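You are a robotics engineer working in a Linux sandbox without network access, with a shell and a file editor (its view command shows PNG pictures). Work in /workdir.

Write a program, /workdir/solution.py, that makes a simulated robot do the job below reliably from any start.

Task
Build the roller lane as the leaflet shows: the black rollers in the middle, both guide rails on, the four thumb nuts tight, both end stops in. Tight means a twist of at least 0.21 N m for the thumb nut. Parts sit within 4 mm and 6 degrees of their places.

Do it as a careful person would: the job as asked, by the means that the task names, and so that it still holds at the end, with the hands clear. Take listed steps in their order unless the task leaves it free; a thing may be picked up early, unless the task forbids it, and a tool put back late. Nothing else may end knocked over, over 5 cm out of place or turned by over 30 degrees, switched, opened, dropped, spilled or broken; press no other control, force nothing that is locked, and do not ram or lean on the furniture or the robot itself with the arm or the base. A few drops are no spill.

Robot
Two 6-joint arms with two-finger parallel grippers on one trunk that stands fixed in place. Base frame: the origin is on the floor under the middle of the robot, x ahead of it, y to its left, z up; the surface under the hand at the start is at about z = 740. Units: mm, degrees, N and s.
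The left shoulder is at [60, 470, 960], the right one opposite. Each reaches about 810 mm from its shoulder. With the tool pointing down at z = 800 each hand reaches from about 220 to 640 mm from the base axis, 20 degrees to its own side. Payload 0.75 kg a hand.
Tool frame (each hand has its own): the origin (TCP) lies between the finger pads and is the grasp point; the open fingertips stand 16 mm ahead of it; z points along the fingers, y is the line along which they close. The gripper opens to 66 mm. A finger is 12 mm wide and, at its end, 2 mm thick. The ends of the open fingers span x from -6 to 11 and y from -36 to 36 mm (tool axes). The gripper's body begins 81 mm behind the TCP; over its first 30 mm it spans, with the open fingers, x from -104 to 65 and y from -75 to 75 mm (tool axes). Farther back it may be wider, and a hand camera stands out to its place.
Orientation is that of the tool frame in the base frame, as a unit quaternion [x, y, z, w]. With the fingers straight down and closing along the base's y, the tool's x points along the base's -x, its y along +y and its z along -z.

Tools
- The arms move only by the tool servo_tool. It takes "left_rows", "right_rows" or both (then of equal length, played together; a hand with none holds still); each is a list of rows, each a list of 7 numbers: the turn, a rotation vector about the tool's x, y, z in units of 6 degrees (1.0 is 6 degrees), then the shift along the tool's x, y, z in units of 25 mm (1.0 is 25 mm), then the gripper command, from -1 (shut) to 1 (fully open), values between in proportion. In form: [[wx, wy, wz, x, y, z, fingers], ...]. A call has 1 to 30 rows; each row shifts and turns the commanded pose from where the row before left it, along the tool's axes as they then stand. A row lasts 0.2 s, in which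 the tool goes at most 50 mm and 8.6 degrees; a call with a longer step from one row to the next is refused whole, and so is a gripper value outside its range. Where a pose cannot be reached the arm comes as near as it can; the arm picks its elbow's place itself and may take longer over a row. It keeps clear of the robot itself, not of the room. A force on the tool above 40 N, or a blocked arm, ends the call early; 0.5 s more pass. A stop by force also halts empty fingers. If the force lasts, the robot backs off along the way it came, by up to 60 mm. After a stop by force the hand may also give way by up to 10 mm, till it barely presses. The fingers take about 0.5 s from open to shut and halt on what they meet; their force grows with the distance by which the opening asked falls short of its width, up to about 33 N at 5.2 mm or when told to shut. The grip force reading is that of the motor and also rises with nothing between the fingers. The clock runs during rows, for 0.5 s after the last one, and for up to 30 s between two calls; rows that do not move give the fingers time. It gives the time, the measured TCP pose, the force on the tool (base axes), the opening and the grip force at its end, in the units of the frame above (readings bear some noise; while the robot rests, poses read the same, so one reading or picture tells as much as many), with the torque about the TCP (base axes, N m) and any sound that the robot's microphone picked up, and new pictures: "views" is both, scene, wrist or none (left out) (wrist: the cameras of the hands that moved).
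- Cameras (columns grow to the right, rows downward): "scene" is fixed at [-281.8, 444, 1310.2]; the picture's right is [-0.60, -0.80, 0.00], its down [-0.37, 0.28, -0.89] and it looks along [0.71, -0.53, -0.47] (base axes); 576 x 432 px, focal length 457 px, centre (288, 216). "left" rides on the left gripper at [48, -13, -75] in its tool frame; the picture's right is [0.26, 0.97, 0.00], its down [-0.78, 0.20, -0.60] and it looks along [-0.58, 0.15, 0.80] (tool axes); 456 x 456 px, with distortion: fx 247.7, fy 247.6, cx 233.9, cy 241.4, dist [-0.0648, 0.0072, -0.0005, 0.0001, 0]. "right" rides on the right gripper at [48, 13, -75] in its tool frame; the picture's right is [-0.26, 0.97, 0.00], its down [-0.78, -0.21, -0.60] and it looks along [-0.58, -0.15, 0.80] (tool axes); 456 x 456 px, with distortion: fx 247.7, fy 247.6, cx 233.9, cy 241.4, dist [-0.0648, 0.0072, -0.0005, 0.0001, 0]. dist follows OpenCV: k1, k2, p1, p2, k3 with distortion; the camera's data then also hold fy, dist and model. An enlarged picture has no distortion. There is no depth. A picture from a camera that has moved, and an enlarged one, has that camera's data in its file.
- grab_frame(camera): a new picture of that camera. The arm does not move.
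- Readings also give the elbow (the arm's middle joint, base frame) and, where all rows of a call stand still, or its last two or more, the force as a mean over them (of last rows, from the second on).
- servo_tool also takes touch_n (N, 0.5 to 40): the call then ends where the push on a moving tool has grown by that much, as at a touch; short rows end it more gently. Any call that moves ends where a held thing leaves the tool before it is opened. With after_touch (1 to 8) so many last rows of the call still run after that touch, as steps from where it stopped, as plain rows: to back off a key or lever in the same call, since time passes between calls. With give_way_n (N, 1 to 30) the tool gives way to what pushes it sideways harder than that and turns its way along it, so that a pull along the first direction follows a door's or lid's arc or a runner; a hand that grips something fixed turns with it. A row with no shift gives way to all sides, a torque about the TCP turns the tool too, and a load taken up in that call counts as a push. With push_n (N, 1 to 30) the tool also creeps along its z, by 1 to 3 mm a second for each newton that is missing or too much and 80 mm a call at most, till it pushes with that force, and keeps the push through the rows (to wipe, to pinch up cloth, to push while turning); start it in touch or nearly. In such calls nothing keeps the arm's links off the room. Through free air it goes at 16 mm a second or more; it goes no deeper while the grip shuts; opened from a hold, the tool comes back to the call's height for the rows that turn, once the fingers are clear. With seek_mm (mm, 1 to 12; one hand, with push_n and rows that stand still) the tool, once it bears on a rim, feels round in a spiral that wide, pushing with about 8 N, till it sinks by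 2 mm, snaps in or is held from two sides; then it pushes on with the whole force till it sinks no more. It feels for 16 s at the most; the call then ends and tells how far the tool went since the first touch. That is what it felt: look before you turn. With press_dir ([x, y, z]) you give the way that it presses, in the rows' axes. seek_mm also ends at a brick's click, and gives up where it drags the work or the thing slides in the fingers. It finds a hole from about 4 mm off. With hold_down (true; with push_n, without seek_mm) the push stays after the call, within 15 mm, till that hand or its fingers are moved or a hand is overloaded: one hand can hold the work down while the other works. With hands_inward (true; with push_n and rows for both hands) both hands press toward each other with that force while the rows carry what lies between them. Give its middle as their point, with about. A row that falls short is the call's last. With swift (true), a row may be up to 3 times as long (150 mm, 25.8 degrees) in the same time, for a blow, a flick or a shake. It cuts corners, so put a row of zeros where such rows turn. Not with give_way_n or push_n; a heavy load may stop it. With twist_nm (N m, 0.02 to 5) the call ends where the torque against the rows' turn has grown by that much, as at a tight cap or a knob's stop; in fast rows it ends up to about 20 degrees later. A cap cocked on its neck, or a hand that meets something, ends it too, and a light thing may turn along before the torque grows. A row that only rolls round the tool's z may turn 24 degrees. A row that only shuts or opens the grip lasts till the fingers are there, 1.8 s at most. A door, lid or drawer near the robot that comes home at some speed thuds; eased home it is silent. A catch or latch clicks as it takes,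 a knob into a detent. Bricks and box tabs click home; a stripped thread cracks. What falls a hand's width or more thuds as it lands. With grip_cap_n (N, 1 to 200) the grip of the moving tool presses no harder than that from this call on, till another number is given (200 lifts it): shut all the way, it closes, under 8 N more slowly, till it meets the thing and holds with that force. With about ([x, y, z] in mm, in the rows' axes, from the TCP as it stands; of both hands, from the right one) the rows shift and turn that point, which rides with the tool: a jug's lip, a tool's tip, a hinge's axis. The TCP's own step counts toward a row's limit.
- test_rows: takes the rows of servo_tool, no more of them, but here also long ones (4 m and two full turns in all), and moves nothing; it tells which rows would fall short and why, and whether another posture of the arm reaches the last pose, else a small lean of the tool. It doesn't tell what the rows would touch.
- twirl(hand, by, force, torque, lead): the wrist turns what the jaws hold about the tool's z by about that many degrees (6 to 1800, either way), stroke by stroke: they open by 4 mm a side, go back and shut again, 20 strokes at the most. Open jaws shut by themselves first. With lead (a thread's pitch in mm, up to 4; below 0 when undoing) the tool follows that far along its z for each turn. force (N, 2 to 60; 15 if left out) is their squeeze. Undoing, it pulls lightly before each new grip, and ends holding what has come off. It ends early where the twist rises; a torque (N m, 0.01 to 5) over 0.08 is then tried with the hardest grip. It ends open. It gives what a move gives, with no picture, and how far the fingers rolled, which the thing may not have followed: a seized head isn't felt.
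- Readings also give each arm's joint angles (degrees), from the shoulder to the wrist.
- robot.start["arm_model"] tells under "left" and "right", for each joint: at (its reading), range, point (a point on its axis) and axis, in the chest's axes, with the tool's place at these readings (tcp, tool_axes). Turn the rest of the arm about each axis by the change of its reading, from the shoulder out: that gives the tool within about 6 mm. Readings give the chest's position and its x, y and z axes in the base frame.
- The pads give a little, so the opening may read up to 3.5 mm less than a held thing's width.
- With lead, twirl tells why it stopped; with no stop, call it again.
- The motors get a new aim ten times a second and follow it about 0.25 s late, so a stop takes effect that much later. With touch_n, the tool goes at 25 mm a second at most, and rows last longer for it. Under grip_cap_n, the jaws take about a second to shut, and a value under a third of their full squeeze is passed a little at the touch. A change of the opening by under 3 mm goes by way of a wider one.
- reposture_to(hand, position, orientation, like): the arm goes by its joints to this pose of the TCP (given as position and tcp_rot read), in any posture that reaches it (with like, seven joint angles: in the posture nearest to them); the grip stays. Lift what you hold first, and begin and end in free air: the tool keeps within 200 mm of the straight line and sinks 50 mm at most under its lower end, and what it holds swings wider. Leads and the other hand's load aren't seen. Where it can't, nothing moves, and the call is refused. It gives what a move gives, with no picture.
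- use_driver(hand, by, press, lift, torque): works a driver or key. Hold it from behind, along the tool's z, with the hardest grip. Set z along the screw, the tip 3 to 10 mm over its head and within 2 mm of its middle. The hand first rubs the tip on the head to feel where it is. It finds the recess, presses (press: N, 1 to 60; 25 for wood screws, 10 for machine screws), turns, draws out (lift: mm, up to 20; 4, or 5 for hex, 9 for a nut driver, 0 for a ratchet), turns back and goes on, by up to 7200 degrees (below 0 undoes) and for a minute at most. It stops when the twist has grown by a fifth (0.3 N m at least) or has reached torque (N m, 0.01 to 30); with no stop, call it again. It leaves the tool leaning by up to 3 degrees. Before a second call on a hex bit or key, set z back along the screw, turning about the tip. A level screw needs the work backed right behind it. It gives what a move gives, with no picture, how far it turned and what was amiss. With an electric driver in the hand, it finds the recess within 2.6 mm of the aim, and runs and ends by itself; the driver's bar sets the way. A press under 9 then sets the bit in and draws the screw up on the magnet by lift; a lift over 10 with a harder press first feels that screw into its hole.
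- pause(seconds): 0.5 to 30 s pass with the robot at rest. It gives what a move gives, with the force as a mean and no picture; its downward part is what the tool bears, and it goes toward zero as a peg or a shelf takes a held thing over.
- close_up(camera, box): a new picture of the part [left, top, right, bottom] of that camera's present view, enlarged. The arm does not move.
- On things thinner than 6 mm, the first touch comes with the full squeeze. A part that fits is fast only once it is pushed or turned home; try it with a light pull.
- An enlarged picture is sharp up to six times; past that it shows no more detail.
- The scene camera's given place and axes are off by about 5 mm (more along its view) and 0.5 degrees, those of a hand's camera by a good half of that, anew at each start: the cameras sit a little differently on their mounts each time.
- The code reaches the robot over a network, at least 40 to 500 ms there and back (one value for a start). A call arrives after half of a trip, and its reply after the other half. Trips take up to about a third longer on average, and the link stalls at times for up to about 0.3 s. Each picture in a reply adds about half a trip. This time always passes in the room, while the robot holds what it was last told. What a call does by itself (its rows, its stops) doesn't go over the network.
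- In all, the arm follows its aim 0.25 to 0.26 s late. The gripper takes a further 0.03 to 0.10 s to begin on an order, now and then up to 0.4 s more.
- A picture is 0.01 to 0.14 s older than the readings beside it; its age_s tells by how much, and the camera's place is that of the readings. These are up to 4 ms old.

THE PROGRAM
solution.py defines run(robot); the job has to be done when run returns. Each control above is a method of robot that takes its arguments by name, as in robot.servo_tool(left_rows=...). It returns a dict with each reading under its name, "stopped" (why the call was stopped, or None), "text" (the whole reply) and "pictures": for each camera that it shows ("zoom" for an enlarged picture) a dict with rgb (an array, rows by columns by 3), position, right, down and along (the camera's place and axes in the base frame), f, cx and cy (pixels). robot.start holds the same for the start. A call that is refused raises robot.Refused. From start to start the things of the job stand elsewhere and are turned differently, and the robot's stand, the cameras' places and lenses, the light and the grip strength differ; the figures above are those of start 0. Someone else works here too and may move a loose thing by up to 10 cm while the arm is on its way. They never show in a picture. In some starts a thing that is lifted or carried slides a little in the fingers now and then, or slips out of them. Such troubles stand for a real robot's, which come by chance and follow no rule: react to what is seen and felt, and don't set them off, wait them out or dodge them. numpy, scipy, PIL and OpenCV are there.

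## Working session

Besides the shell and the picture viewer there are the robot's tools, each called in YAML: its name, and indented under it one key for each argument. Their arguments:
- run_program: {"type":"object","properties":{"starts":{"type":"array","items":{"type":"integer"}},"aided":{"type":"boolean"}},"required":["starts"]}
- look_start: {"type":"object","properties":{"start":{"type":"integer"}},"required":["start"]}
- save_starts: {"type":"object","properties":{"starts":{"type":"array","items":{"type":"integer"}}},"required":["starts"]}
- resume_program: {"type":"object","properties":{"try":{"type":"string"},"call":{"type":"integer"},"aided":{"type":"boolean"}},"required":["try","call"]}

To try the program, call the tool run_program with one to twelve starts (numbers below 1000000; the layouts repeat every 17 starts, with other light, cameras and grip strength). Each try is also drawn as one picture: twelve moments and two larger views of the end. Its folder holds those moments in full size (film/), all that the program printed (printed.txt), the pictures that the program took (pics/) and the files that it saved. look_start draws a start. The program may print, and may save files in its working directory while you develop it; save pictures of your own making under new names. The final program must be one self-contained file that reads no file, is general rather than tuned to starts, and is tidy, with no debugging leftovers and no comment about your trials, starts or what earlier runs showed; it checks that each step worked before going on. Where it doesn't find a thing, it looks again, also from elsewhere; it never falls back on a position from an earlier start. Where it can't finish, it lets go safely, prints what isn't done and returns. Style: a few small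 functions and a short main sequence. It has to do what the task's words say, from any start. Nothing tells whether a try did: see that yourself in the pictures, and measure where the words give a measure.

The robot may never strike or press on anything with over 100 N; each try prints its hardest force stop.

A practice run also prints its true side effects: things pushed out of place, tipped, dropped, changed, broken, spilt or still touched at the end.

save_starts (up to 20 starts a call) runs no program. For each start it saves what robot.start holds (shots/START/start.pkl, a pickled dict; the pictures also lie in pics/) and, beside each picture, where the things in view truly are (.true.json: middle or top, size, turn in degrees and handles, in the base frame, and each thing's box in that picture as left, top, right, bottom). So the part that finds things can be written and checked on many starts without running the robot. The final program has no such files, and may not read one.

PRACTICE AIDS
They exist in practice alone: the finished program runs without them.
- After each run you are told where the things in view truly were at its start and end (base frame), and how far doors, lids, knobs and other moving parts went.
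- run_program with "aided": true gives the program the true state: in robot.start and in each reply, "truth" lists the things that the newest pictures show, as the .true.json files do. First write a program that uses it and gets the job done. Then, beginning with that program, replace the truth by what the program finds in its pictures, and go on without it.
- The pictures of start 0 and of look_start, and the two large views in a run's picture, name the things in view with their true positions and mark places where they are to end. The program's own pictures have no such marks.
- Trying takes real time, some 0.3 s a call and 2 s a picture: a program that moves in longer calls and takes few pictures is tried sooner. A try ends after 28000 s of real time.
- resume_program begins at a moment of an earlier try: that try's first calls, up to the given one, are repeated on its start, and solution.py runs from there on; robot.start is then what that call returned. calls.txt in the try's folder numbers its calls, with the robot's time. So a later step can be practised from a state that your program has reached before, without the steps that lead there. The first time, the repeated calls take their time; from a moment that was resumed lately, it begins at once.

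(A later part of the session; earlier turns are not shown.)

run_program:
  starts: [1,13,2,10]
  aided: true

```text
start 1: the program ran to its end; ended at 1177 s after 630 calls; force stops 0; side effects: none; picture: runs/023_start1/film.png
truly, at the start (base frame, mm): short steel roller middle [428.0, 285.0, 771.0], turned -180.0 degrees; short rubber roller middle [584.0, 285.0, 771.0], turned -180.0 degrees; short rubber roller middle [662.0, 285.0, 771.0], turned -180.0 degrees; short steel roller middle [506.0, 285.0, 771.0], turned -180.0 degrees; guide rail middle [383.0, -40.0, 758.0], turned -93.0 degrees; guide rail middle [453.0, -74.0, 758.0], turned -87.0 degrees; end stop middle [602.0, -390.0, 786.0], turned 0.0 degrees; end stop middle [658.0, -390.0, 786.0], turned 0.0 degrees; thumb nut middle [384.0, -428.0, 749.0], turned 161.0 degrees; thumb nut middle [401.0, -523.0, 749.0], turned -93.0 degrees; thumb nut middle [373.0, -269.0, 749.0], turned -75.0 degrees; thumb nut middle [454.0, -281.0, 749.0], turned -3.0 degrees
truly, at the end (base frame, mm): short steel roller middle [428.0, 285.0, 771.0], turned -180.0 degrees; short rubber roller middle [584.0, 285.0, 771.0], turned -180.0 degrees; short rubber roller middle [662.0, 285.0, 771.0], turned -180.0 degrees; short steel roller middle [506.0, 285.0, 771.0], turned -180.0 degrees; guide rail middle [685.0, -51.0, 818.0], turned -90.0 degrees; guide rail middle [453.0, -74.0, 758.0], turned -87.0 degrees; end stop middle [596.0, 139.0, 794.0], turned 90.0 degrees; end stop middle [594.0, -240.0, 794.0], turned -90.0 degrees; thumb nut middle [384.0, -428.0, 749.0], turned 161.0 degrees; thumb nut middle [386.0, 149.0, 749.0], turned 42.0 degrees; thumb nut middle [685.0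, 100.0, 813.0], turned 82.0 degrees; thumb nut middle [685.0, -200.0, 813.0], turned -158.0 degrees
Not done: steel roller 1, black roller 2, black roller 3, steel roller 4, near guide rail, near right thumb nut, far left thumb nut, near left thumb nut

start 13: the program ran to its end; ended at 760 s after 445 calls; force stops 1, the hardest at 40 N; side effects: none; picture: runs/023_start13/film.png
truly, at the start (base frame, mm): short steel roller middle [428.0, 385.0, 771.0], turned 180.0 degrees; short rubber roller middle [584.0, 385.0, 771.0], turned 180.0 degrees; short rubber roller middle [662.0, 385.0, 771.0], turned 180.0 degrees; short steel roller middle [506.0, 385.0, 771.0], turned 180.0 degrees; guide rail middle [380.0, 90.0, 758.0], turned -80.0 degrees; guide rail middle [463.0, 103.0, 758.0], turned 89.0 degrees; end stop middle [602.0, -290.0, 786.0], turned 0.0 degrees; end stop middle [658.0, -290.0, 786.0], turned 0.0 degrees; thumb nut middle [412.0, -405.0, 749.0], turned -35.0 degrees; thumb nut middle [448.0, -164.0, 749.0], turned -17.0 degrees; thumb nut middle [386.0, -159.0, 749.0], turned 87.0 degrees; thumb nut middle [594.0, 69.0, 749.0], turned 63.0 degrees
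truly, at the end (base frame, mm): short steel roller middle [428.0, 385.0, 771.0], turned 180.0 degrees; short rubber roller middle [584.0, 385.0, 771.0], turned 180.0 degrees; short rubber roller middle [662.0, 385.0, 771.0], turned 180.0 degrees; short steel roller middle [506.0, 385.0, 771.0], turned 180.0 degrees; guide rail middle [685.0, 51.0, 818.0], turned -90.0 degrees; guide rail middle [463.0, 103.0, 758.0], turned 89.0 degrees; end stop middle [594.0, -140.0, 794.0], turned -90.0 degrees; end stop middle [658.0, -290.0, 786.0], turned 0.0 degrees; thumb nut middle [412.0, -405.0, 749.0], turned -35.0 degrees; thumb nut middle [685.0, -100.0, 813.0], turned 26.0 degrees; thumb nut middle [386.0, -159.0, 749.0], turned 87.0 degrees; thumb nut middle [685.0, 200.0, 821.0], turned 80.0 degrees
Not done: steel roller 1, black roller 2, black roller 3, steel roller 4, far guide rail, near guide rail, near right thumb nut, far left thumb nut, near left thumb nut, left end stop

start 2: the program ran to its end; ended at 1211 s after 576 calls; force stops 0; side effects: none; picture: runs/023_start2/film.png
truly, at the start (base frame, mm): short steel roller middle [378.0, 235.0, 771.0], turned -180.0 degrees; short rubber roller middle [534.0, 235.0, 771.0], turned -180.0 degrees; short rubber roller middle [612.0, 235.0, 771.0], turned -180.0 degrees; short steel roller middle [456.0, 235.0, 771.0], turned -180.0 degrees; guide rail middle [311.0, -87.0, 758.0], turned -91.0 degrees; guide rail middle [398.0, -148.0, 758.0], turned -89.0 degrees; end stop middle [552.0, -440.0, 786.0], turned 0.0 degrees; end stop middle [608.0, -440.0, 786.0], turned 0.0 degrees; thumb nut middle [318.0, -468.0, 749.0], turned 94.0 degrees; thumb nut middle [404.0,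 -392.0, 755.0], turned -155.0 degrees; thumb nut middle [476.0, -508.0, 749.0], turned -67.0 degrees; thumb nut middle [306.0, -339.0, 749.0], turned 67.0 degrees
truly, at the end (base frame, mm): short steel roller middle [378.0, 235.0, 771.0], turned -180.0 degrees; short rubber roller middle [534.0, 235.0, 771.0], turned -180.0 degrees; short rubber roller middle [612.0, 235.0, 771.0], turned -180.0 degrees; short steel roller middle [456.0, 235.0, 771.0], turned -180.0 degrees; guide rail middle [311.0, -87.0, 758.0], turned -91.0 degrees; guide rail middle [634.0, -99.0, 818.0], turned -90.0 degrees; end stop middle [546.0, 89.0, 794.0], turned 90.0 degrees; end stop middle [544.0, -289.0, 794.0], turned 90.0 degrees; thumb nut middle [635.0, -250.0, 813.0], turned -58.0 degrees; thumb nut middle [476.0, -508.0, 749.0], turned -67.0 degrees; thumb nut middle [306.0, -339.0, 749.0], turned 67.0 degrees
Not done: steel roller 1, black roller 2, black roller 3, steel roller 4, near guide rail, near right thumb nut, far left thumb nut, near left thumb nut

start 10: the program ran to its end; ended at 872 s after 437 calls; force stops 0; side effects: none; picture: runs/023_start10/film.png
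truly, at the start (base frame, mm): short steel roller middle [378.0, 385.0, 771.0], turned 180.0 degrees; short rubber roller middle [534.0, 385.0, 771.0], turned 180.0 degrees; short rubber roller middle [612.0, 385.0, 771.0], turned 180.0 degrees; short steel roller middle [456.0, 385.0, 771.0], turned 180.0 degrees; guide rail middle [321.0, 41.0, 758.0], turned -88.0 degrees; guide rail middle [394.0, 84.0, 758.0], turned -93.0 degrees; end stop middle [552.0, -290.0, 786.0], turned 0.0 degrees; end stop middle [608.0, -290.0, 786.0], turned 0.0 degrees; thumb nut middle [360.0, -178.0, 749.0], turned 56.0 degrees; thumb nut middle [355.0, -385.0, 749.0], turned -168.0 degrees; thumb nut middle [411.0, -371.0, 749.0], turned -97.0 degrees; thumb nut middle [572.0, 55.0, 749.0], turned 23.0 degrees
truly, at the end (base frame, mm): short steel roller middle [378.0, 385.0, 771.0], turned 180.0 degrees; short rubber roller middle [534.0, 385.0, 771.0], turned 180.0 degrees; short steel roller middle [456.0, 385.0, 771.0], turned 180.0 degrees; guide rail middle [634.0, 51.0, 818.0], turned -90.0 degrees; guide rail middle [394.0, 84.0, 758.0], turned -93.0 degrees; end stop middle [545.0, 240.0, 794.0], turned 90.0 degrees; end stop middle [545.0, -140.0, 794.0], turned -90.0 degrees; thumb nut middle [635.0, -100.0, 813.0], turned -68.0 degrees; thumb nut middle [355.0, -385.0, 749.0], turned -168.0 degrees; thumb nut middle [411.0, -371.0, 749.0], turned -97.0 degrees; thumb nut middle [635.0, 200.0, 813.0], turned 49.0 degrees
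Not done: steel roller 1, black roller 2, black roller 3, steel roller 4, near guide rail, near right thumb nut, near left thumb nut
```

```bash
cd /workdir; for s in 1 13; do echo == $s; grep -vE "^travel|   down|know|candidate|stroke|^align|^sight|hunted|^dark" runs/023_start$s/trace.txt | sed 's/  */ /g' | cut -c1-190; done
```

```text
== 1
MOVE right rail [383.76 -42.46 740.62] -> far guide rail [90. 0. 60.] cost 13.30 grip -103.51 40.00 tilt 20.00 call 28
denied rail [380.62 -42.4 740.57] 0.10 120
TROUBLE things are not where they were call 33
MOVE right rail [374.42 19.19 741.67] -> far guide rail [90. 0. 60.] cost 13.26 grip -103.51 40.00 tilt 20.00 call 39
gripped rail [ 0.8 0.95 0.57 -0.25 0. 0.14] 5.80
locate rail [-1.09 0.29 -0.42 -1.9 0.43 0.03] [[0.90 121] [0.80 177] [0.82 147]]
in hand [err [0.22 1.03 0.62] true [ 82. -5. 106.] -90.00 19]
TROUBLE the rail has slid in the fingers call 63
MOVE right rail [685.49 -60.97 846.77] -> far guide rail [90. 0. 60.] cost 11.63 grip -105.54 40.30 tilt 22.00 call 64
locate rail [-0.54 0.35 -0.02 0.13 0.17 0.1 ] [[0.89 122] [0.83 183] [0.72 119]]
in hand [err [-0.42 0.09 0.12] true [ 86. -3. 119.] -90.00 20]
locate rail [-1.05 -0.34 0.05 0.57 -0.05 0.43] [[0.98 108] [0.92 219] [0.88 175]]
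PLACED far guide rail 1.79 -0.82 0.58 [err [ 0.52 -0.06 0.05] true [90. -1. 78.] -90.00 0]
MOVE right nut [ 455.15 -283.69 739.33] -> far right thumb nut [ 90. -150. 64.] cost 0.34 grip -3.69 35.00 tilt 0.00 call 87
gripped nut [ 0.22 0.64 1.78 -0.73 -0.01 -0.18] 26.40
locate nut [ 0.13 1.48 -0.82 0.17 0.23 0.06] [[0.93 61] [0.58 36] [0.62 39]]
in hand [err [-0.8 0.67 -0.13] true [ 88. -150. 90.] -109.00 1]
locate nut [-0.48 0.43 -0.8 0.39 0.61 -0. ] [[0.94 85] [0.73 77] [0.79 91]]
PLACED far right thumb nut 0.64 -1.80 0.72 [err [-0.38 0.37 0.1 ] true [ 90. -150. 81.] -109.00 0]
WRENCH right 65 85 42.00 call 124
locate nut [-0.26 -0.04 0.26 -0.02 -0.05 -0. ] [[0.94 80] [0.00 0]]
HEIGHT 7.97 [err [-0.64 0.33 0.37] true [ 90. -150. 81.] -109.00 0]
locate nut [-0.19 -0.08 0.16 0. 0.02 0. ] [[0.99 80] [0.00 0]]
HEIGHT 0.16 [err [-0.18 -0.08 0.56] true [ 90. -150. 73.] -158.00 0]
MOVE right nut [ 374.31 -272.58 740.62] -> table [-210. 200. 0.] cost 3.57 grip -3.69 35.00 tilt 0.00 call 199
gripped nut [ 0.02 0.39 0.41 -0.37 -0.21 0.02] 26.80
locate nut [ 1.16 0.07 0.17 1.26 -1.06 -0.04] [[0.90 69] [0.79 75] [0.75 96]]
in hand [err [ 0.41 -0.25 -0.48] true [-213. 195. 16.] -125.00 1]
locate nut [-0.6 -0.49 0.2 0.7 -0.13 -0.02] [[0.94 84] [0.69 122] [0.74 131]]
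PLACED table 0.77 -0.80 0.72 [err [0.22 0.16 0.6 ] true [-210. 199. 9.] -125.00 0]
MOVE left nut [386.01 146.22 740.2 ] -> far left thumb nut [ 90. 150. 64.] cost 0.69 grip -5.76 48.00 tilt 0.00 call 230
gripped nut [ 0.25 0.78 1.65 -0.42 -0.17 -0.08] 27.00
locate nut [ 0.8 0.54 -1.25 0.81 -0.74 -0.06] [[0.58 55] [0.62 13] [0.84 69]]
in hand [err [-0.16 0.05 0.49] true [ 87. 151. 89.] 130.00 1]
locate nut [ 0.04 -0.03 -0.92 0.03 0.17 0.02] [[0.69 70] [0.72 69] [0.89 84]]
PLACED far left thumb nut 0.05 -1.92 0.17 [err [ 0.02 -0.07 -0.02] true [ 90. 150. 81.] 130.00 0]
WRENCH left 355 55 48.00 call 267
locate nut [ 0.08 0.05 -0.01 0.04 0.04 0. ] [[0.66 71] [0.76 49]]
HEIGHT 7.56 [err [ 0.13 -0.1 -0.04] true [ 90. 150. 81.] 130.00 0]
locate nut [-0.14 -0.04 0.18 0.1 0.03 0. ] [[0.56 70] [0.58 95]]
TROUBLE the nut is not seen on its stud call 372
TROUBLE no more of these can be found: nut call 408
MOVE right nut [ 402.2 -526.51 739.29] -> table [-210. 200. 0.] cost 3.57 grip -3.69 35.00 tilt 0.00 call 414
gripped nut [ 0.52 0.93 0.56 0.24 -0.25 0.19] 26.90
locate nut [ 0.81 0.34 0.48 0.42 -0.9 -0.05] [[0.89 65] [0.84 74] [0.87 94]]
in hand [err [-0.15 -0.19 -0.32] true [-211. 195. 18.] 57.00 1]
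locate nut [-0.85 -1.16 0.07 0.78 -0.15 0.01] [[0.92 83] [0.60 121] [0.74 133]]
PLACED table 1.44 -0.93 0.80 [err [-0.32 0.6 0.47] true [-209. 198. 9.] 57.00 0]
MOVE left nut [386.47 145.66 740.07] -> far left thumb nut [ 90. 150. 64.] cost 0.69 grip -5.76 48.00 tilt 0.00 call 445
gripped nut [ 0.76 -0.06 -0.37 -0.16 -0.11 -0.13] 26.80
locate nut [ 0.72 0.53 -0.73 0.01 -0.37 0.03] [[0.44 55] [0.41 17] [0.55 78]]
TROUBLE the nut is not seen in the fingers call 470
MOVE left nut [685.78 98.13 823.8 ] -> table [-210. 200. 0.] cost 0.00 grip -6.47 48.18 tilt 0.00 call 470
locate nut [ 0.96 0.62 -0.68 -0.07 -1.09 0.07] [[0.82 57] [0.85 79] [0.87 39]]
in hand [err [0.31 0.76 0.25] true [-212. 204. 23.] 42.00 1]
locate nut [ 0.79 -1.07 0.18 -0.08 -0.08 0.06] [[0.85 79] [0.72 116] [0.79 137]]
PLACED table 1.33 -0.82 0.11 [err [0.29 0.81 0.58] true [-209. 199. 9.] 42.00 0]
MOVE right stop [ 602.88 -393.02 745. ] -> hand [-270.68 53.12 99. ] cost 2.24 grip -33.86 36.00 tilt 0.00 call 492
gripped stop [ 0.43 -0.05 -0.04 0.24 -0.09 -0.04] 3.40
MOVE left stop [323.2 -2.81 830.35] -> left end stop [ 0. 190. 12.5] cost 0.26 grip 35.00 -15.00 tilt 0.00 call 509
locate stop [ 0.03 -0.39 1.06 -0.16 -0.34 -0.05] [[0.40 100] [0.91 148] [0.51 92]]
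locate stop [-0.12 0.1 -0.13 -0.01 0.09 0.11] [[0.32 114] [0.94 143] [0.51 90]]
gripped stop [-0.01 -0.41 0.75 -0.09 -0.34 0.18] 3.10
locate stop [-0.07 -0.88 0.28 -0.14 0.04 0.19] [[0.97 90] [0.81 252] [0.85 149]]
in hand [err [-0.27 -0.26 0.72] true [ 1. 194. 104.] 90.00 1]
locate stop [-1.13 0.32 1.01 -0.09 0.16 0.12] [[0.87 99] [0.83 166] [0.96 118]]
PLACED left end stop 1.18 0.23 0.18 [err [ 0.01 -0.39 1.01] true [ 1. 190. 54.] 90.00 0]
MOVE right stop [ 658.88 -393.02 745. ] -> right end stop [ 0. -190. 12.5] cost 2.70 grip -0.17 15.00 tilt 0.00 call 566
gripped stop [-0.18 0.33 0.34 -0.58 0.33 0.26] 3.60
locate stop [-0.31 0.35 -0.13 0.01 0.19 0.1 ] [[1.00 86] [0.84 207] [0.95 126]]
in hand [err [-0.39 0.13 0.49] true [ -3. -192. 105.] -90.00 1]
locate stop [-1.29 -0.46 0.67 -0.24 -0.3 0.19] [[1.00 98] [0.78 184] [0.85 130]]
PLACED right end stop 1.55 0.08 0.38 [err [-0.51 -0.28 0.67] true [ -1. -190. 54.] -90.00 0]
END calls 630 cpu 85.27
== 13
MOVE left rail [370.24 104.94 739.86] -> far guide rail [90. 0. 60.] cost 11.18 grip -103.51 40.00 tilt 19.00 call 34
gripped rail [ 0.37 1.03 1.17 0.31 -0.08 0.16] 5.60
locate rail [ 0.76 -3.71 -3.95 -1.27 0.47 -0.14] [[0.91 120] [0.86 80] [0.57 124]]
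in hand [err [ 0.68 -1.03 -0.56] true [ 82. 3. 102.] -90.00 18]
locate rail [ 0.46 -0.88 3.1 0.11 -0.87 -0.85] [[0.44 98] [0.61 94] [0.46 162]]
PLACED far guide rail 3.43 3.93 23.44 [err [ 0.7 0.3 -0.15] true [84. 1. 81.] -90.00 23]
TROUBLE the rail does not sit right call 78
MOVE left rail [677.47 66.65 804.34] -> far guide rail [90. 0. 60.] cost 12.20 grip -104.76 48.00 tilt 18.00 call 80
denied rail [675.7 66.59 803.52] 0.14 70
TROUBLE things are not where they were call 85
TROUBLE no more of these can be found: rail call 121
MOVE right nut [ 439.46 -148.95 738.62] -> far right thumb nut [ 90. -150. 64.] cost 0.68 grip -5.76 48.00 tilt 0.00 call 121
gripped nut [ 1.05 0.39 0.42 0. -0.12 -0.19] 26.30
locate nut [-0.5 -0.74 0.64 0.34 0.38 -0.1 ] [[0.64 61] [0.78 45] [0.78 64]]
in hand [err [-0.26 -0.06 -0.49] true [ 86. -154. 90.] 57.00 1]
locate nut [-0.13 0.12 -0.96 0.27 0.35 0.08] [[0.78 76] [0.63 63] [0.71 84]]
PLACED far right thumb nut 0.18 -1.96 0.44 [err [-0.09 0.05 -0.06] true [ 90. -150. 81.] 57.00 0]
WRENCH right 55 50 48.00 call 156
locate nut [-0.13 0.14 0.11 -0.08 0.07 0. ] [[0.70 74] [0.57 60]]
HEIGHT 7.56 [err [ 0. 0.23 -0.04] true [ 90. -150. 81.] 57.00 0]
locate nut [-0.05 -0.21 -0.09 0.12 0.05 0. ] [[0.73 83] [0.57 90]]
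HEIGHT -0.08 [err [-0.06 -0.23 0.32] true [ 90. -150. 73.] 26.00 0]
MOVE left nut [585.09 83.95 739.38] -> far left thumb nut [ 90. 150. 64.] cost 0.54 grip -3.69 35.00 tilt 0.00 call 262
gripped nut [ 0.73 -0.9 0.07 0.38 0.6 0.16] 26.10
locate nut [ 0.29 0.03 0.18 -0.18 -0.1 0.07] [[0.96 55] [0.69 62] [0.86 35]]
in hand [err [-0.02 -0.06 0.06] true [ 87. 152. 90.] 138.00 1]
locate nut [-0.18 -0.03 -0.82 -0.22 0.39 -0.01] [[0.93 80] [0.56 84] [0.96 109]]
PLACED far left thumb nut 0.18 -1.82 0.45 [err [-0.12 0.01 0.08] true [ 90. 150. 81.] 138.00 0]
WRENCH left 30 105 48.00 call 298
locate nut [ 0.16 0.12 -0. 0.1 0.02 -0. ] [[0.97 78] [0.56 77]]
HEIGHT 7.68 [err [0.04 0.12 0.08] true [ 90. 150. 81.] 138.00 0]
 STOP 310 servo_tool stopped in row 7 (left hand): the force on the tool passed its limit at 40 N (the readings are from after the stop); the commanded pose is now the measured one
TROUBLE the fingers lost the nut call 311
WRENCH left 30 105 48.00 call 331
locate nut [ 0.01 -0.13 -0.14 0.05 0.09 -0. ] [[0.87 84] [0.44 75]]
HEIGHT 7.49 [err [ 0.12 -0.17 -0.11] true [ 90. 150. 81.] 126.00 0]
 STOP 344 servo_tool stopped in row 8 (left hand): the held thing left the tool; the commanded pose is now the measured one
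TROUBLE the fingers lost the nut call 345
WRENCH left 30 105 48.00 call 347
locate nut [ 0.08 0.18 0.04 0.1 0.21 -0. ] [[0.92 49] [0.67 114]]
HEIGHT 7.53 [err [ 0.11 0.17 -0.07] true [ 90. 150. 81.] 101.00 0]
 STOP 357 servo_tool stopped in row 8 (left hand): the held thing left the tool; the commanded pose is now the measured one
TROUBLE the fingers lost the nut call 358
MOVE right stop [ 592.61 -274.77 745. ] -> hand [-260.61 -65.23 99. ] cost 2.04 grip -33.86 36.00 tilt 0.00 call 358
gripped stop [ 1.9 0.31 1.63 -0.9 -0.21 -0.1 ] 3.10
MOVE left stop [318.42 -5.6 820.08] -> left end stop [ 0. 190. 12.5] cost 0.48 grip 35.00 -15.00 tilt 0.00 call 376
locate stop [ 0.15 -1.15 -0.67 -0.07 0.68 -0.41] [[0.23 101] [0.63 139] [1.00 93]]
locate stop [ 0.01 -0.35 -0.08 0.03 0.14 -0.14] [[0.18 130] [0.52 135] [0.88 92]]
TROUBLE things are not where they were call 388
MOVE left stop [309.43 -14.47 835.97] -> left end stop [ 0. 190. 12.5] cost 0.45 grip 35.00 -15.00 tilt 0.00 call 391
locate stop [-3.16 0.36 0.36 0.14 1.11 -0.52] [[0.07 103] [0.80 179] [0.52 90]]
TROUBLE things are not where they were call 396
MOVE left stop [304.9 -20.49 860.09] -> left end stop [ 0. 190. 12.5] cost 0.45 grip 35.00 -15.00 tilt 0.00 call 399
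locate stop [-0.35 -0.49 1. -0.45 -0.12 0.06] [[0.03 103] [0.05 137] [0.67 92]]
TROUBLE things are not where they were call 404
MOVE right stop [305.1 -20.17 860.79] -> right end stop [ 0. -190. 12.5] cost 0.00 grip -34.61 37.24 tilt 0.00 call 404
locate stop [-2.99 -0.89 -2.29 -0.57 2.49 0.23] [[1.00 77] [0.84 228] [0.98 144]]
in hand [err [-0.15 0.73 -0.23] true [ -7. -194. 97.] -90.00 4]
locate stop [-1.74 2.38 2.63 4.14 0.02 -0.01] [[0.83 77] [0.90 162] [0.99 135]]
PLACED right end stop 1.83 1.59 4.14 [err [0.27 0.39 0.52] true [ -2. -191. 56.] -90.00 5]
END calls 445 cpu 80.57
```

```bash
cd /workdir; ls; ls runs | tail -20; wc -l src/*.py; cat build.sh
```

```text
__pycache__
build.sh
dev
lib.py
mont.py
ov.py
pics
runs
shots
solution.py
src
start0
tri.py
016_start8
017_start8
018_start0
018_start12
018_start13
018_start8
019_start0
019_start12
019_start4
019_start8
020_start0
021_start0
021_start1
021_start12
021_start13
022_start0
023_start1
023_start10
023_start13
023_start2
  205 src/a_geom.py
   63 src/b_kin.py
  119 src/b_model.py
  332 src/c_vision.py
  221 src/d_arm.py
   80 src/e_cell.py
   96 src/f_move.py
  190 src/g_find.py
  164 src/h_hand.py
  166 src/i_carry.py
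   98 src/j_nut.py
   83 src/k_main.py
 1817 total
#!/bin/bash
# usage: build.sh [extra files] -> solution.py with debug lines;  build.sh final -> tidy solution.py
cd /workdir
if [ "$1" = final ]; then cat src/*.py | grep -v '#dbg' > solution.py; else cat src/*.py "$@" > solution.py; fi
python3 -m py_compile solution.py
```

```bash
cd /workdir; cat src/a_geom.py src/b_kin.py src/b_model.py
```

```text
from contextlib import suppress
from math import acos, atan2, cos, hypot, sin

import cv2
import numpy as np
from scipy.spatial.transform import Rotation

(X, Y, Z), SAME = np.eye(3), np.eye(4)


class Trouble(Exception):
    """A step did not work."""


# ---------------------------------------------------------------- poses

def unit(v):
    v = np.asarray(v, float)
    return v / np.maximum(np.linalg.norm(v, axis=-1, keepdims=True), 1e-12)


def turn(axis, degrees):
    return cv2.Rodrigues(axis * (degrees * np.pi / 180))[0]


def cross(a, b):
    return a[..., [1, 2, 0]] * b[..., [2, 0, 1]] - a[..., [2, 0, 1]] * b[..., [1, 2, 0]]


def pose(position=(0, 0, 0), rotation=None):
    t = SAME.copy()
    t[:3, 3] = position
    if rotation is not None:
        t[:3, :3] = rotation
    return t


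def inv(t):
    return pose(-t[:3, :3].T @ t[:3, 3], t[:3, :3].T)


def apply(t, points):
    return np.asarray(points, float) @ t[:3, :3].T + t[:3, 3]


def from_twist(v):
    """Pose from three shifts (mm) and a rotation vector (degrees)."""
    return pose(v[:3], cv2.Rodrigues(np.radians(np.asarray(v[3:], float)))[0])


def to_twist(t):
    return np.concatenate([t[:3, 3], np.degrees(cv2.Rodrigues(t[:3, :3].copy())[0][:, 0])])


def shifted(t, by):
    return pose(t[:3, 3] + by, t[:3, :3])


def gap(a, b):
    """Distance (mm) and angle (degrees) between two poses."""
    v = to_twist(inv(a) @ b)
    return np.linalg.norm(v[:3]), np.linalg.norm(v[3:])


def blend(a, b, share):
    return a @ from_twist(to_twist(inv(a) @ b) * share)


def spread(*sigmas):
    """Covariance from two (mm, degrees) or six standard deviations."""
    return np.diag(np.repeat(np.array(sigmas, float), 6 // len(sigmas)) ** 2)


# ---------------------------------------------------------------- shapes

class Solid:
    """A convex solid between two polygons, with optional holes through it."""

    def __init__(self, lower, upper, paint, holes=(), sharp=True):
        n = len(lower)
        self.corners = v = np.vstack([lower, upper]).astype(float)
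        self.paint, self.holes, self.sharp = paint, holes, sharp
        i = np.arange(n)
        j = (i + 1) % n
        caps = [cross(v[k + i], v[k + j]).sum(0) for k in (0, n)]
        normals = unit(np.vstack([caps, cross(v[n + j] - v[i], v[n + i] - v[j])]))
        on_face = v[np.r_[0, n, i]]
        self.normals = normals * np.sign(((on_face - v.mean(0)) * normals).sum(1))[:, None]
        self.offsets = (self.normals * on_face).sum(1)
        self.edges = np.c_[np.r_[i, n + i, j], np.r_[j, n + j, n + j]]
        self.faces = np.c_[np.r_[0 * i, 0 * i + 1, 2 + i], np.r_[2 + i, 2 + i, 2 + j]]
        self.middle = v.mean(0)
        self.radius = np.linalg.norm(v - self.middle, axis=1).max()

    def span(self, eye, rays):
        """Where each ray enters and leaves the solid."""
        room = self.offsets - self.normals @ eye + 1e-9
        rates = self.normals / room[:, None]
        enter = (rates[room < 0] @ rays.T).min(0, initial=np.inf)
        leave = (rates[room > 0] @ rays.T).max(0, initial=1e-12)
        return 1 / enter.clip(1e-12), 1 / leave

    def hit(self, eye, rays):
        """Distance along each ray to the solid, infinite for a miss."""
        enter, leave = self.span(eye, rays)
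        for hole in self.holes:
            start, end = hole.span(eye, rays)
            enter = np.where((start <= enter + 1e-6) & (enter <= end), end + 1e-6, enter)
        return np.where((enter < leave) & (enter > 0), enter, np.inf)

    def outline(self, eye):
        """End points of the edges that can bound the solid as seen from the eye."""
        front = self.normals @ eye > self.offsets
        edges = [self.corners[self.edges[front[self.faces[:, 0]] != front[self.faces[:, 1]]]]]
        edges += [h.corners[h.edges[h.faces[:, 0] < 2]] for h in self.holes]
        return np.concatenate(edges)


def prism(profile, axis, low, high, paint, **more):
    ends = [np.insert(np.array(profile, float), axis, at, axis=1) for at in (low, high)]
    return Solid(*ends, paint, **more)


def rectangle(a, b):
    return [(a[0], b[0]), (a[1], b[0]), (a[1], b[1]), (a[0], b[1])]


def box(x, y, z, paint, **more):
    return prism(rectangle(x, y), 2, *z, paint, **more)


def circle(middle, radius, n):
    a = np.arange(n) * 2 * np.pi / n
    return np.add(middle, radius * (1 + (np.pi / n) ** 2 / 3) * np.c_[np.cos(a), np.sin(a)])


def cylinder(middle, radius, axis, low, high, paint, n=24, **more):
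    return prism(circle(middle, radius, n), axis, low, high, paint, **more)


def taper(a, b, axis, paint, **more):
    """A solid between two cross sections, each given as (profile, place on the axis)."""
    return Solid(*[np.insert(np.array(p, float), axis, at, axis=1) for p, at in (a, b)], paint, **more)


class Body:
    """Something rigid: its solids, its pose on its parent and how well that is known."""

    def __init__(self, solids=(), local=None, parent=None, cov=None, kind=None):
        self.solids, self.parent, self.kind = list(solids), parent, kind
        self.local = np.eye(4) if local is None else local
        self.cov = cov

    @property
    def pose(self):
        return self.local if self.parent is None else self.parent.pose @ self.local

    @property
    def position(self):
        return self.pose[:3, 3]

    def rides_on(self, other):
        return self is other or (self.parent is not None and self.parent.rides_on(other))

    def put(self, where, parent, cov):
        self.local = where if parent is None else inv(parent.pose) @ where
        self.parent, self.cov = parent, cov


def lattice(most):
    v = np.mgrid[-most:most + 1, -most:most + 1, -most:most + 1].reshape(3, -1).T
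    return unit(v[(np.gcd.reduce(v, axis=1) == 1) & (v @ [100, 10, 1] > 0)])


class Hull:
    """Many convex solids, each given by its corners, to tell how far they are from others at the least."""

    FINE, COARSE = lattice(2), lattice(1)

    def __init__(self, corners):
        self.corners = corners
        self.low, self.high = self.extent(self.FINE, range(len(corners)))

    def extent(self, directions, chosen):
        corners = [self.corners[k] for k in chosen]
        along, starts = directions @ np.vstack(corners).T, np.cumsum([0] + [len(c) for c in corners[:-1]])
        return np.minimum.reduceat(along, starts, 1), np.maximum.reduceat(along, starts, 1)

    def distances(self, other, rotation, enough=40.0):
        """For each of its solids, which are turned by about this rotation, the distance to the other hull."""
        apart = lambda low, high, their_low, their_high: np.maximum(
            low[..., None] - their_high[:, None], their_low[:, None] - high[..., None]).max(0)
        distances = apart(self.low, self.high, other.low, other.high)
        mine, theirs = (np.flatnonzero(distances.min(k) < enough) for k in (1, 0))
        if len(mine):
            across = cross((self.COARSE @ rotation.T)[:, None], np.eye(3)).reshape(-1, 3)
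            directions = np.vstack([self.FINE @ rotation.T, unit(across[np.abs(across).max(1) > .1])])
            near = np.ix_(mine, theirs)
            distances[near] = np.maximum(distances[near], apart(*self.extent(directions, mine), *other.extent(directions, theirs)))
        return distances.min(1)


def corners_of(*placed):
    """The corners of solids that are given as (solids, pose)."""
    return [apply(t, s.corners) for solids, t in placed for s in solids]


# ---------------------------------------------------------------- arm geometry

UPPER_ARM, FOREARM, HAND = np.array([60.0, 0, 300.0]), 300.0, 199.8
# Masses (kg) at the elbow, the wrist and the fingers, and the torques (N m) that the shoulder can lift and hold.
LIMB_MASSES, LIFTS, HOLDS = (1.55, 1.85, .4), 18.7, 20.8
JOINT_LOW = np.array([-175.0, -104, 2, -175, -105, -175])
JOINT_HIGH = np.array([175.0, 70, 178, 175, 126, 175])


def links(shoulder, q):
    """Tool pose, joint axes and points on them, for six joint angles."""
    base = turn(Z, q[0])
    elbow = shoulder + base @ turn(Y, q[1]) @ UPPER_ARM
    fore = base @ turn(Y, q[1] + q[2])
    wrist = elbow + FOREARM * fore[:, 2]
    rolled = fore @ turn(Z, q[3])
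    tool = rolled @ turn(Y, q[4]) @ turn(Z, q[5])
    axes = np.array([Z, base[:, 1], base[:, 1], fore[:, 2], rolled[:, 1], tool[:, 2]])
    return pose(wrist + HAND * tool[:, 2], tool), axes, np.array([shoulder, shoulder, elbow, wrist, wrist, wrist])


def joints(shoulder, tool):
    """Joint angles for a tool pose; the arm is stretched toward a pose that is out of reach."""
    x, y, z = tool[:3, 3] - HAND * tool[:3, 2] - shoulder
    upper, bent, far = hypot(*UPPER_ARM), atan2(UPPER_ARM[0], UPPER_ARM[2]), hypot(x, y, z)
    elbow = acos(max(-1, min((far ** 2 - upper ** 2 - FOREARM ** 2) / (2 * upper * FOREARM), 1)))
    lift = atan2(hypot(x, y), z) - atan2(FOREARM * sin(elbow), upper + FOREARM * cos(elbow))
    q = np.degrees([atan2(y, x), lift - bent, elbow + bent])
    r = (turn(Z, q[0]) @ turn(Y, q[1] + q[2])).T @ tool[:3, :3]
    wrist = np.degrees([atan2(r[1, 2], r[0, 2]), atan2(hypot(r[0, 2], r[1, 2]), r[2, 2]), atan2(r[2, 1], -r[2, 0])])
    return np.concatenate([q, wrist])


def jacobian(shoulder, q):
    """Twist of the tool, in its own axes, for one degree of each joint."""
    tool, axes, points = links(shoulder, q)
    back = tool[:3, :3].T
    return np.vstack([back @ np.radians(cross(axes, tool[:3, 3] - points)).T, back @ axes.T])


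def burden(shoulder, q, mass):
    """The torques (N m) that the arm's own weight and a load (kg) in the fingers put on the shoulder."""
    tool, axes, points = links(shoulder, q)
    levers = (np.array([points[2], points[3], tool[:3, 3]]) - shoulder) @ [axes[1, 1], -axes[1, 0], 0]
    return 9.81e-3 * levers @ LIMB_MASSES, 9.81e-3 * levers[2] * mass


def lead(shoulder, q, way, mass):
    """Degrees by which the command of each joint must lead it, against its sag and its friction on the way it turns."""
    own, load = burden(shoulder, q, mass)
    sag = [0, .9 - .11 * own - .37 * load, .05 * own - .57, 0, .39 - .04 * own - .1 * load, 0]
    return sag + way * np.array([.14, .49 + .04 * own + .06 * load, .28, .14, .22, .14])


def sweep(shoulder, a, b):
    """Joint angles along a straight line in the joints, with a soft start and end."""
    probe = [links(shoulder, a + (b - a) * s)[0] for s in np.linspace(0, 1, 9)]
    far, turned = np.max([gap(p, q) for p, q in zip(probe, probe[1:])], axis=0) * 8
    n = int(max(far / 28, turned / 6)) + 3
    shares = np.cumsum(np.minimum(np.minimum(np.arange(n) + 1, n - np.arange(n)), 3))
    return [a + (b - a) * s for s in shares / shares[-1]]


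# ---------------------------------------------------------------- the parts (mm)
# Lane axes: origin on the table under the middle of the frame, x across the lane, y along it.

TABLE_Z = 740.0
BAR_X, BAR_TOP, STUD_Y, STUD_TOP = 90.0, 60.0, 150.0, 80.0
NOTCHES, AXLE_Z = (-112.5, -37.5, 37.5, 112.5), 54.5
SLOT_Y, STOP_Z = 190.0, 12.5
RACK_X, RACK_Y, RACK_Z = (-167.0, -89.0, -11.0, 67.0), 335.0, 31.0
HOLDER_X, HOLDER_Y, HOLDER_Z = (7.0, 63.0), -340.0, 5.0
TRAY, TRAY_HALF, TRAY_Z = (-130.0, -310.0), 60.0, 5.0
ROLLER_RADIUS, RAIL_FOOT, FIN_TOP, FIN_END, STOP_TOP = 24.9, 4.0, 35.6, 107.2, 82.5
NUT_RADIUS, NUT_TOP, PITCH = 13.5, 18.8, 1.25
FINGERTIP = 16.5


def frame_solids():
    cuts = [(-SLOT_Y, 2.9)] + [(y, 4.8) for y in NOTCHES] + [(SLOT_Y, 2.9)]
    teeth = np.reshape([-204.8] + [y + s * half for y, half in cuts for s in (-1, 1)] + [204.8], (-1, 2))
    solids = []
    for side in (-1, 1):
        x, top = (side * BAR_X - 12.85, side * BAR_X + 12.85), BAR_TOP - .1
        solids += [box(x, (-204.8, 204.8), (.4, 38), "black"), box(x, (-187.1, 187.1), (38, 50.5), "black"),
                   box((-77, 77), (side * 149.5 - 19.5, side * 149.5 + 19.5), (0, 6), "steel")]
        for k, (a, b) in enumerate(teeth):
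            foot, ca, cb = 38 if k in (0, 6) else 50.5, .3 if k == 0 else 2, .3 if k == 6 else 2
            profile = [(a, foot), (b, foot), (b, top - cb), (b - cb, top), (a + ca, top), (a, top - ca)]
            solids.append(prism(profile, 0, *x, "black"))
        solids += [cylinder((side * BAR_X, y), 3.7, 2, top, STUD_TOP, "steel", 12) for y in (-STUD_Y, STUD_Y)]
    return solids


def stand_solids():
    """The nut tray, the holder of the end stops and the roller rack."""
    both = np.array([-1, 1])
    solids = [box(TRAY[0] + TRAY_HALF * both, TRAY[1] + TRAY_HALF * both, (.3, TRAY_Z), "grey"),
              box(np.mean(HOLDER_X) + 49.5 * both, HOLDER_Y + 84.8 * both, (.3, 4.4), "grey")]
    solids += [box(x + s * 5.5 + 2.5 * both, HOLDER_Y + 60 * both, (4, 20), "cap", sharp=False)
               for x in HOLDER_X for s in both]
    solids += [cylinder(np.add(TRAY, (x, y)), 2.5, 2, TRAY_Z, 15, "grey", 6, sharp=False) for x in 36 * both for y in 36 * both]
    return solids + [box((RACK_X[0] - 32, RACK_X[-1] + 32), RACK_Y + s * 50 + 8 * both, (0, 10), "cap", sharp=False)
                     for s in both]


def bound_solids():
    """The table, and the room behind the frame where the leaflet stands."""
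    return [box((-600, 600), (-900, 900), (-50, 0), "table"),
            prism([(125, 0), (500, 0), (500, 270), (255, 270)], 1, -330, 330, "table")]


def trunk_solids():
    """The beam of the robot's stand, from the middle of its chest."""
    return [box((-200, 183), (-700, 700), (-400, -102), "hand")]


def roller_solids(paint):
    solids = [cylinder((0, 0), ROLLER_RADIUS, 0, -70.3, 70.3, paint, 32), cylinder((0, 0), 4, 0, -91, 91, "mirror", 12)]
    for s in (-1, 1):
        solids += [taper((circle((0, 0), ROLLER_RADIUS, 32), s * 70.3), (circle((0, 0), 23, 32), s * 72.6), 0, paint),
                   cylinder((0, 0), 23, 0, s * 72.6, s * 73, "cap", 32),
                   cylinder((0, 0), 9, 0, s * 73, s * 74, "steel", 12, sharp=False)]
    return solids


def rail_solids():
    holes = [cylinder((y, 0), 4.7, 2, 0, RAIL_FOOT, "blue", 16) for y in (-STUD_Y, STUD_Y)]
    return [box((-165, 165), (-12, 12), (0, RAIL_FOOT), "blue", holes=holes),
            box((-FIN_END, FIN_END), (-2.5, 2.5), (RAIL_FOOT, FIN_TOP), "blue")]


def stop_solids():
    plate = [(-88.5, 25.5), (88.5, 25.5), (88.5, STOP_TOP - 4), (84.5, STOP_TOP), (-84.5, STOP_TOP), (-88.5, STOP_TOP - 4)]
    return [prism(plate, 1, -2, 2, "yellow"), box((-75, 75), (-2, 2), (0, 25.5), "yellow")]


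def nut_solids():
    sizes = (12.5, 4.7), (NUT_RADIUS, 6), (NUT_RADIUS, NUT_TOP - 1.8), (12.3, NUT_TOP)
    rings = [(circle((0, 0), radius, 24), z) for radius, z in sizes]
    return [taper(a, b, 2, "red") for a, b in zip(rings, rings[1:])] + [
        cylinder((0, 0), 8.2, 2, 0, 4.7, "brass", 16), cylinder((0, 0), 4.2, 2, NUT_TOP, NUT_TOP + .05, "bore", 16)]


def finger_solids(side):
    section = lambda x, y, z: (rectangle(x, side * np.array(y)), z)
    tip, middle = section((-1.95, 8.15), (0, 1.6), FINGERTIP), section((-16.15, 16.85), (3.8, 19.4), -25.6)
    return [taper(tip, middle, 2, "hand"), taper(middle, section((-30, 23), (4.5, 26), -46), 2, "hand", sharp=False),
            box((-35, 29), (side * 4, side * 27), (-62, -44), "hand", sharp=False),
            box((-28, 21), (side * 4, side * 27), (-81, -62), "hand", sharp=False)]


def palm_solids():
    """The slide, the motor and the two camera mounts of a gripper."""
    return [box((-37, 26), (-75, 75), (-104, -81), "hand", sharp=False),
            box((-45, 26), (-30, 30), (-215, -104), "hand", sharp=False),
            prism([(-45, -135), (-82, -140), (-118, -120), (-110, -95), (-45, -115)], 1, -28, 28, "hand", sharp=False),
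            box((26, 66), (-24, 24), (-100, -77), "hand", sharp=False)]


def limb_ends(shoulder, q):
    """The cross sections at both ends of the upper arm and of the forearm."""
    _, axes, points = links(shoulder, q)
    ends = np.array([points[1:3], points[2:4]])
    across = unit(cross(ends[:, 1] - ends[:, 0], axes[1]))
    return [e[:, None] + np.array(rectangle((-28, 28), (-33, 33))) @ [a, axes[1]] for e, a in zip(ends, across)]


FINGERS, PALM = [finger_solids(s) for s in (-1, 1)], palm_solids()
SHAPES = {"steel": roller_solids("mirror"), "black": roller_solids("black"), "rail": rail_solids(),
          "stop": stop_solids(), "nut": nut_solids()}
COUNTS = {"rail": 2, "nut": 4, "stop": 2, "black": 2, "steel": 2}
MASSES = {"rail": .15, "nut": .02, "stop": .08, "black": .38, "steel": .38}
ALONG = turn(Z, 90)
RACK = [pose([x, RACK_Y, RACK_Z], ALONG) for x in RACK_X]
HOLDER = [pose([x, HOLDER_Y, HOLDER_Z], ALONG) for x in HOLDER_X]
# The ways in which each part can lie on a flat surface, the usual one first.
RESTS = {"rail": [pose(), pose(12.6 * Z, turn(X, 106.7))], "stop": [pose(2 * Z, turn(X, 90))],
         "nut": [pose(), pose(NUT_RADIUS * Z, turn(X, 90)), pose(NUT_TOP * Z, turn(X, 180))],
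         "black": [pose(ROLLER_RADIUS * Z)], "steel": [pose(ROLLER_RADIUS * Z)]}
```

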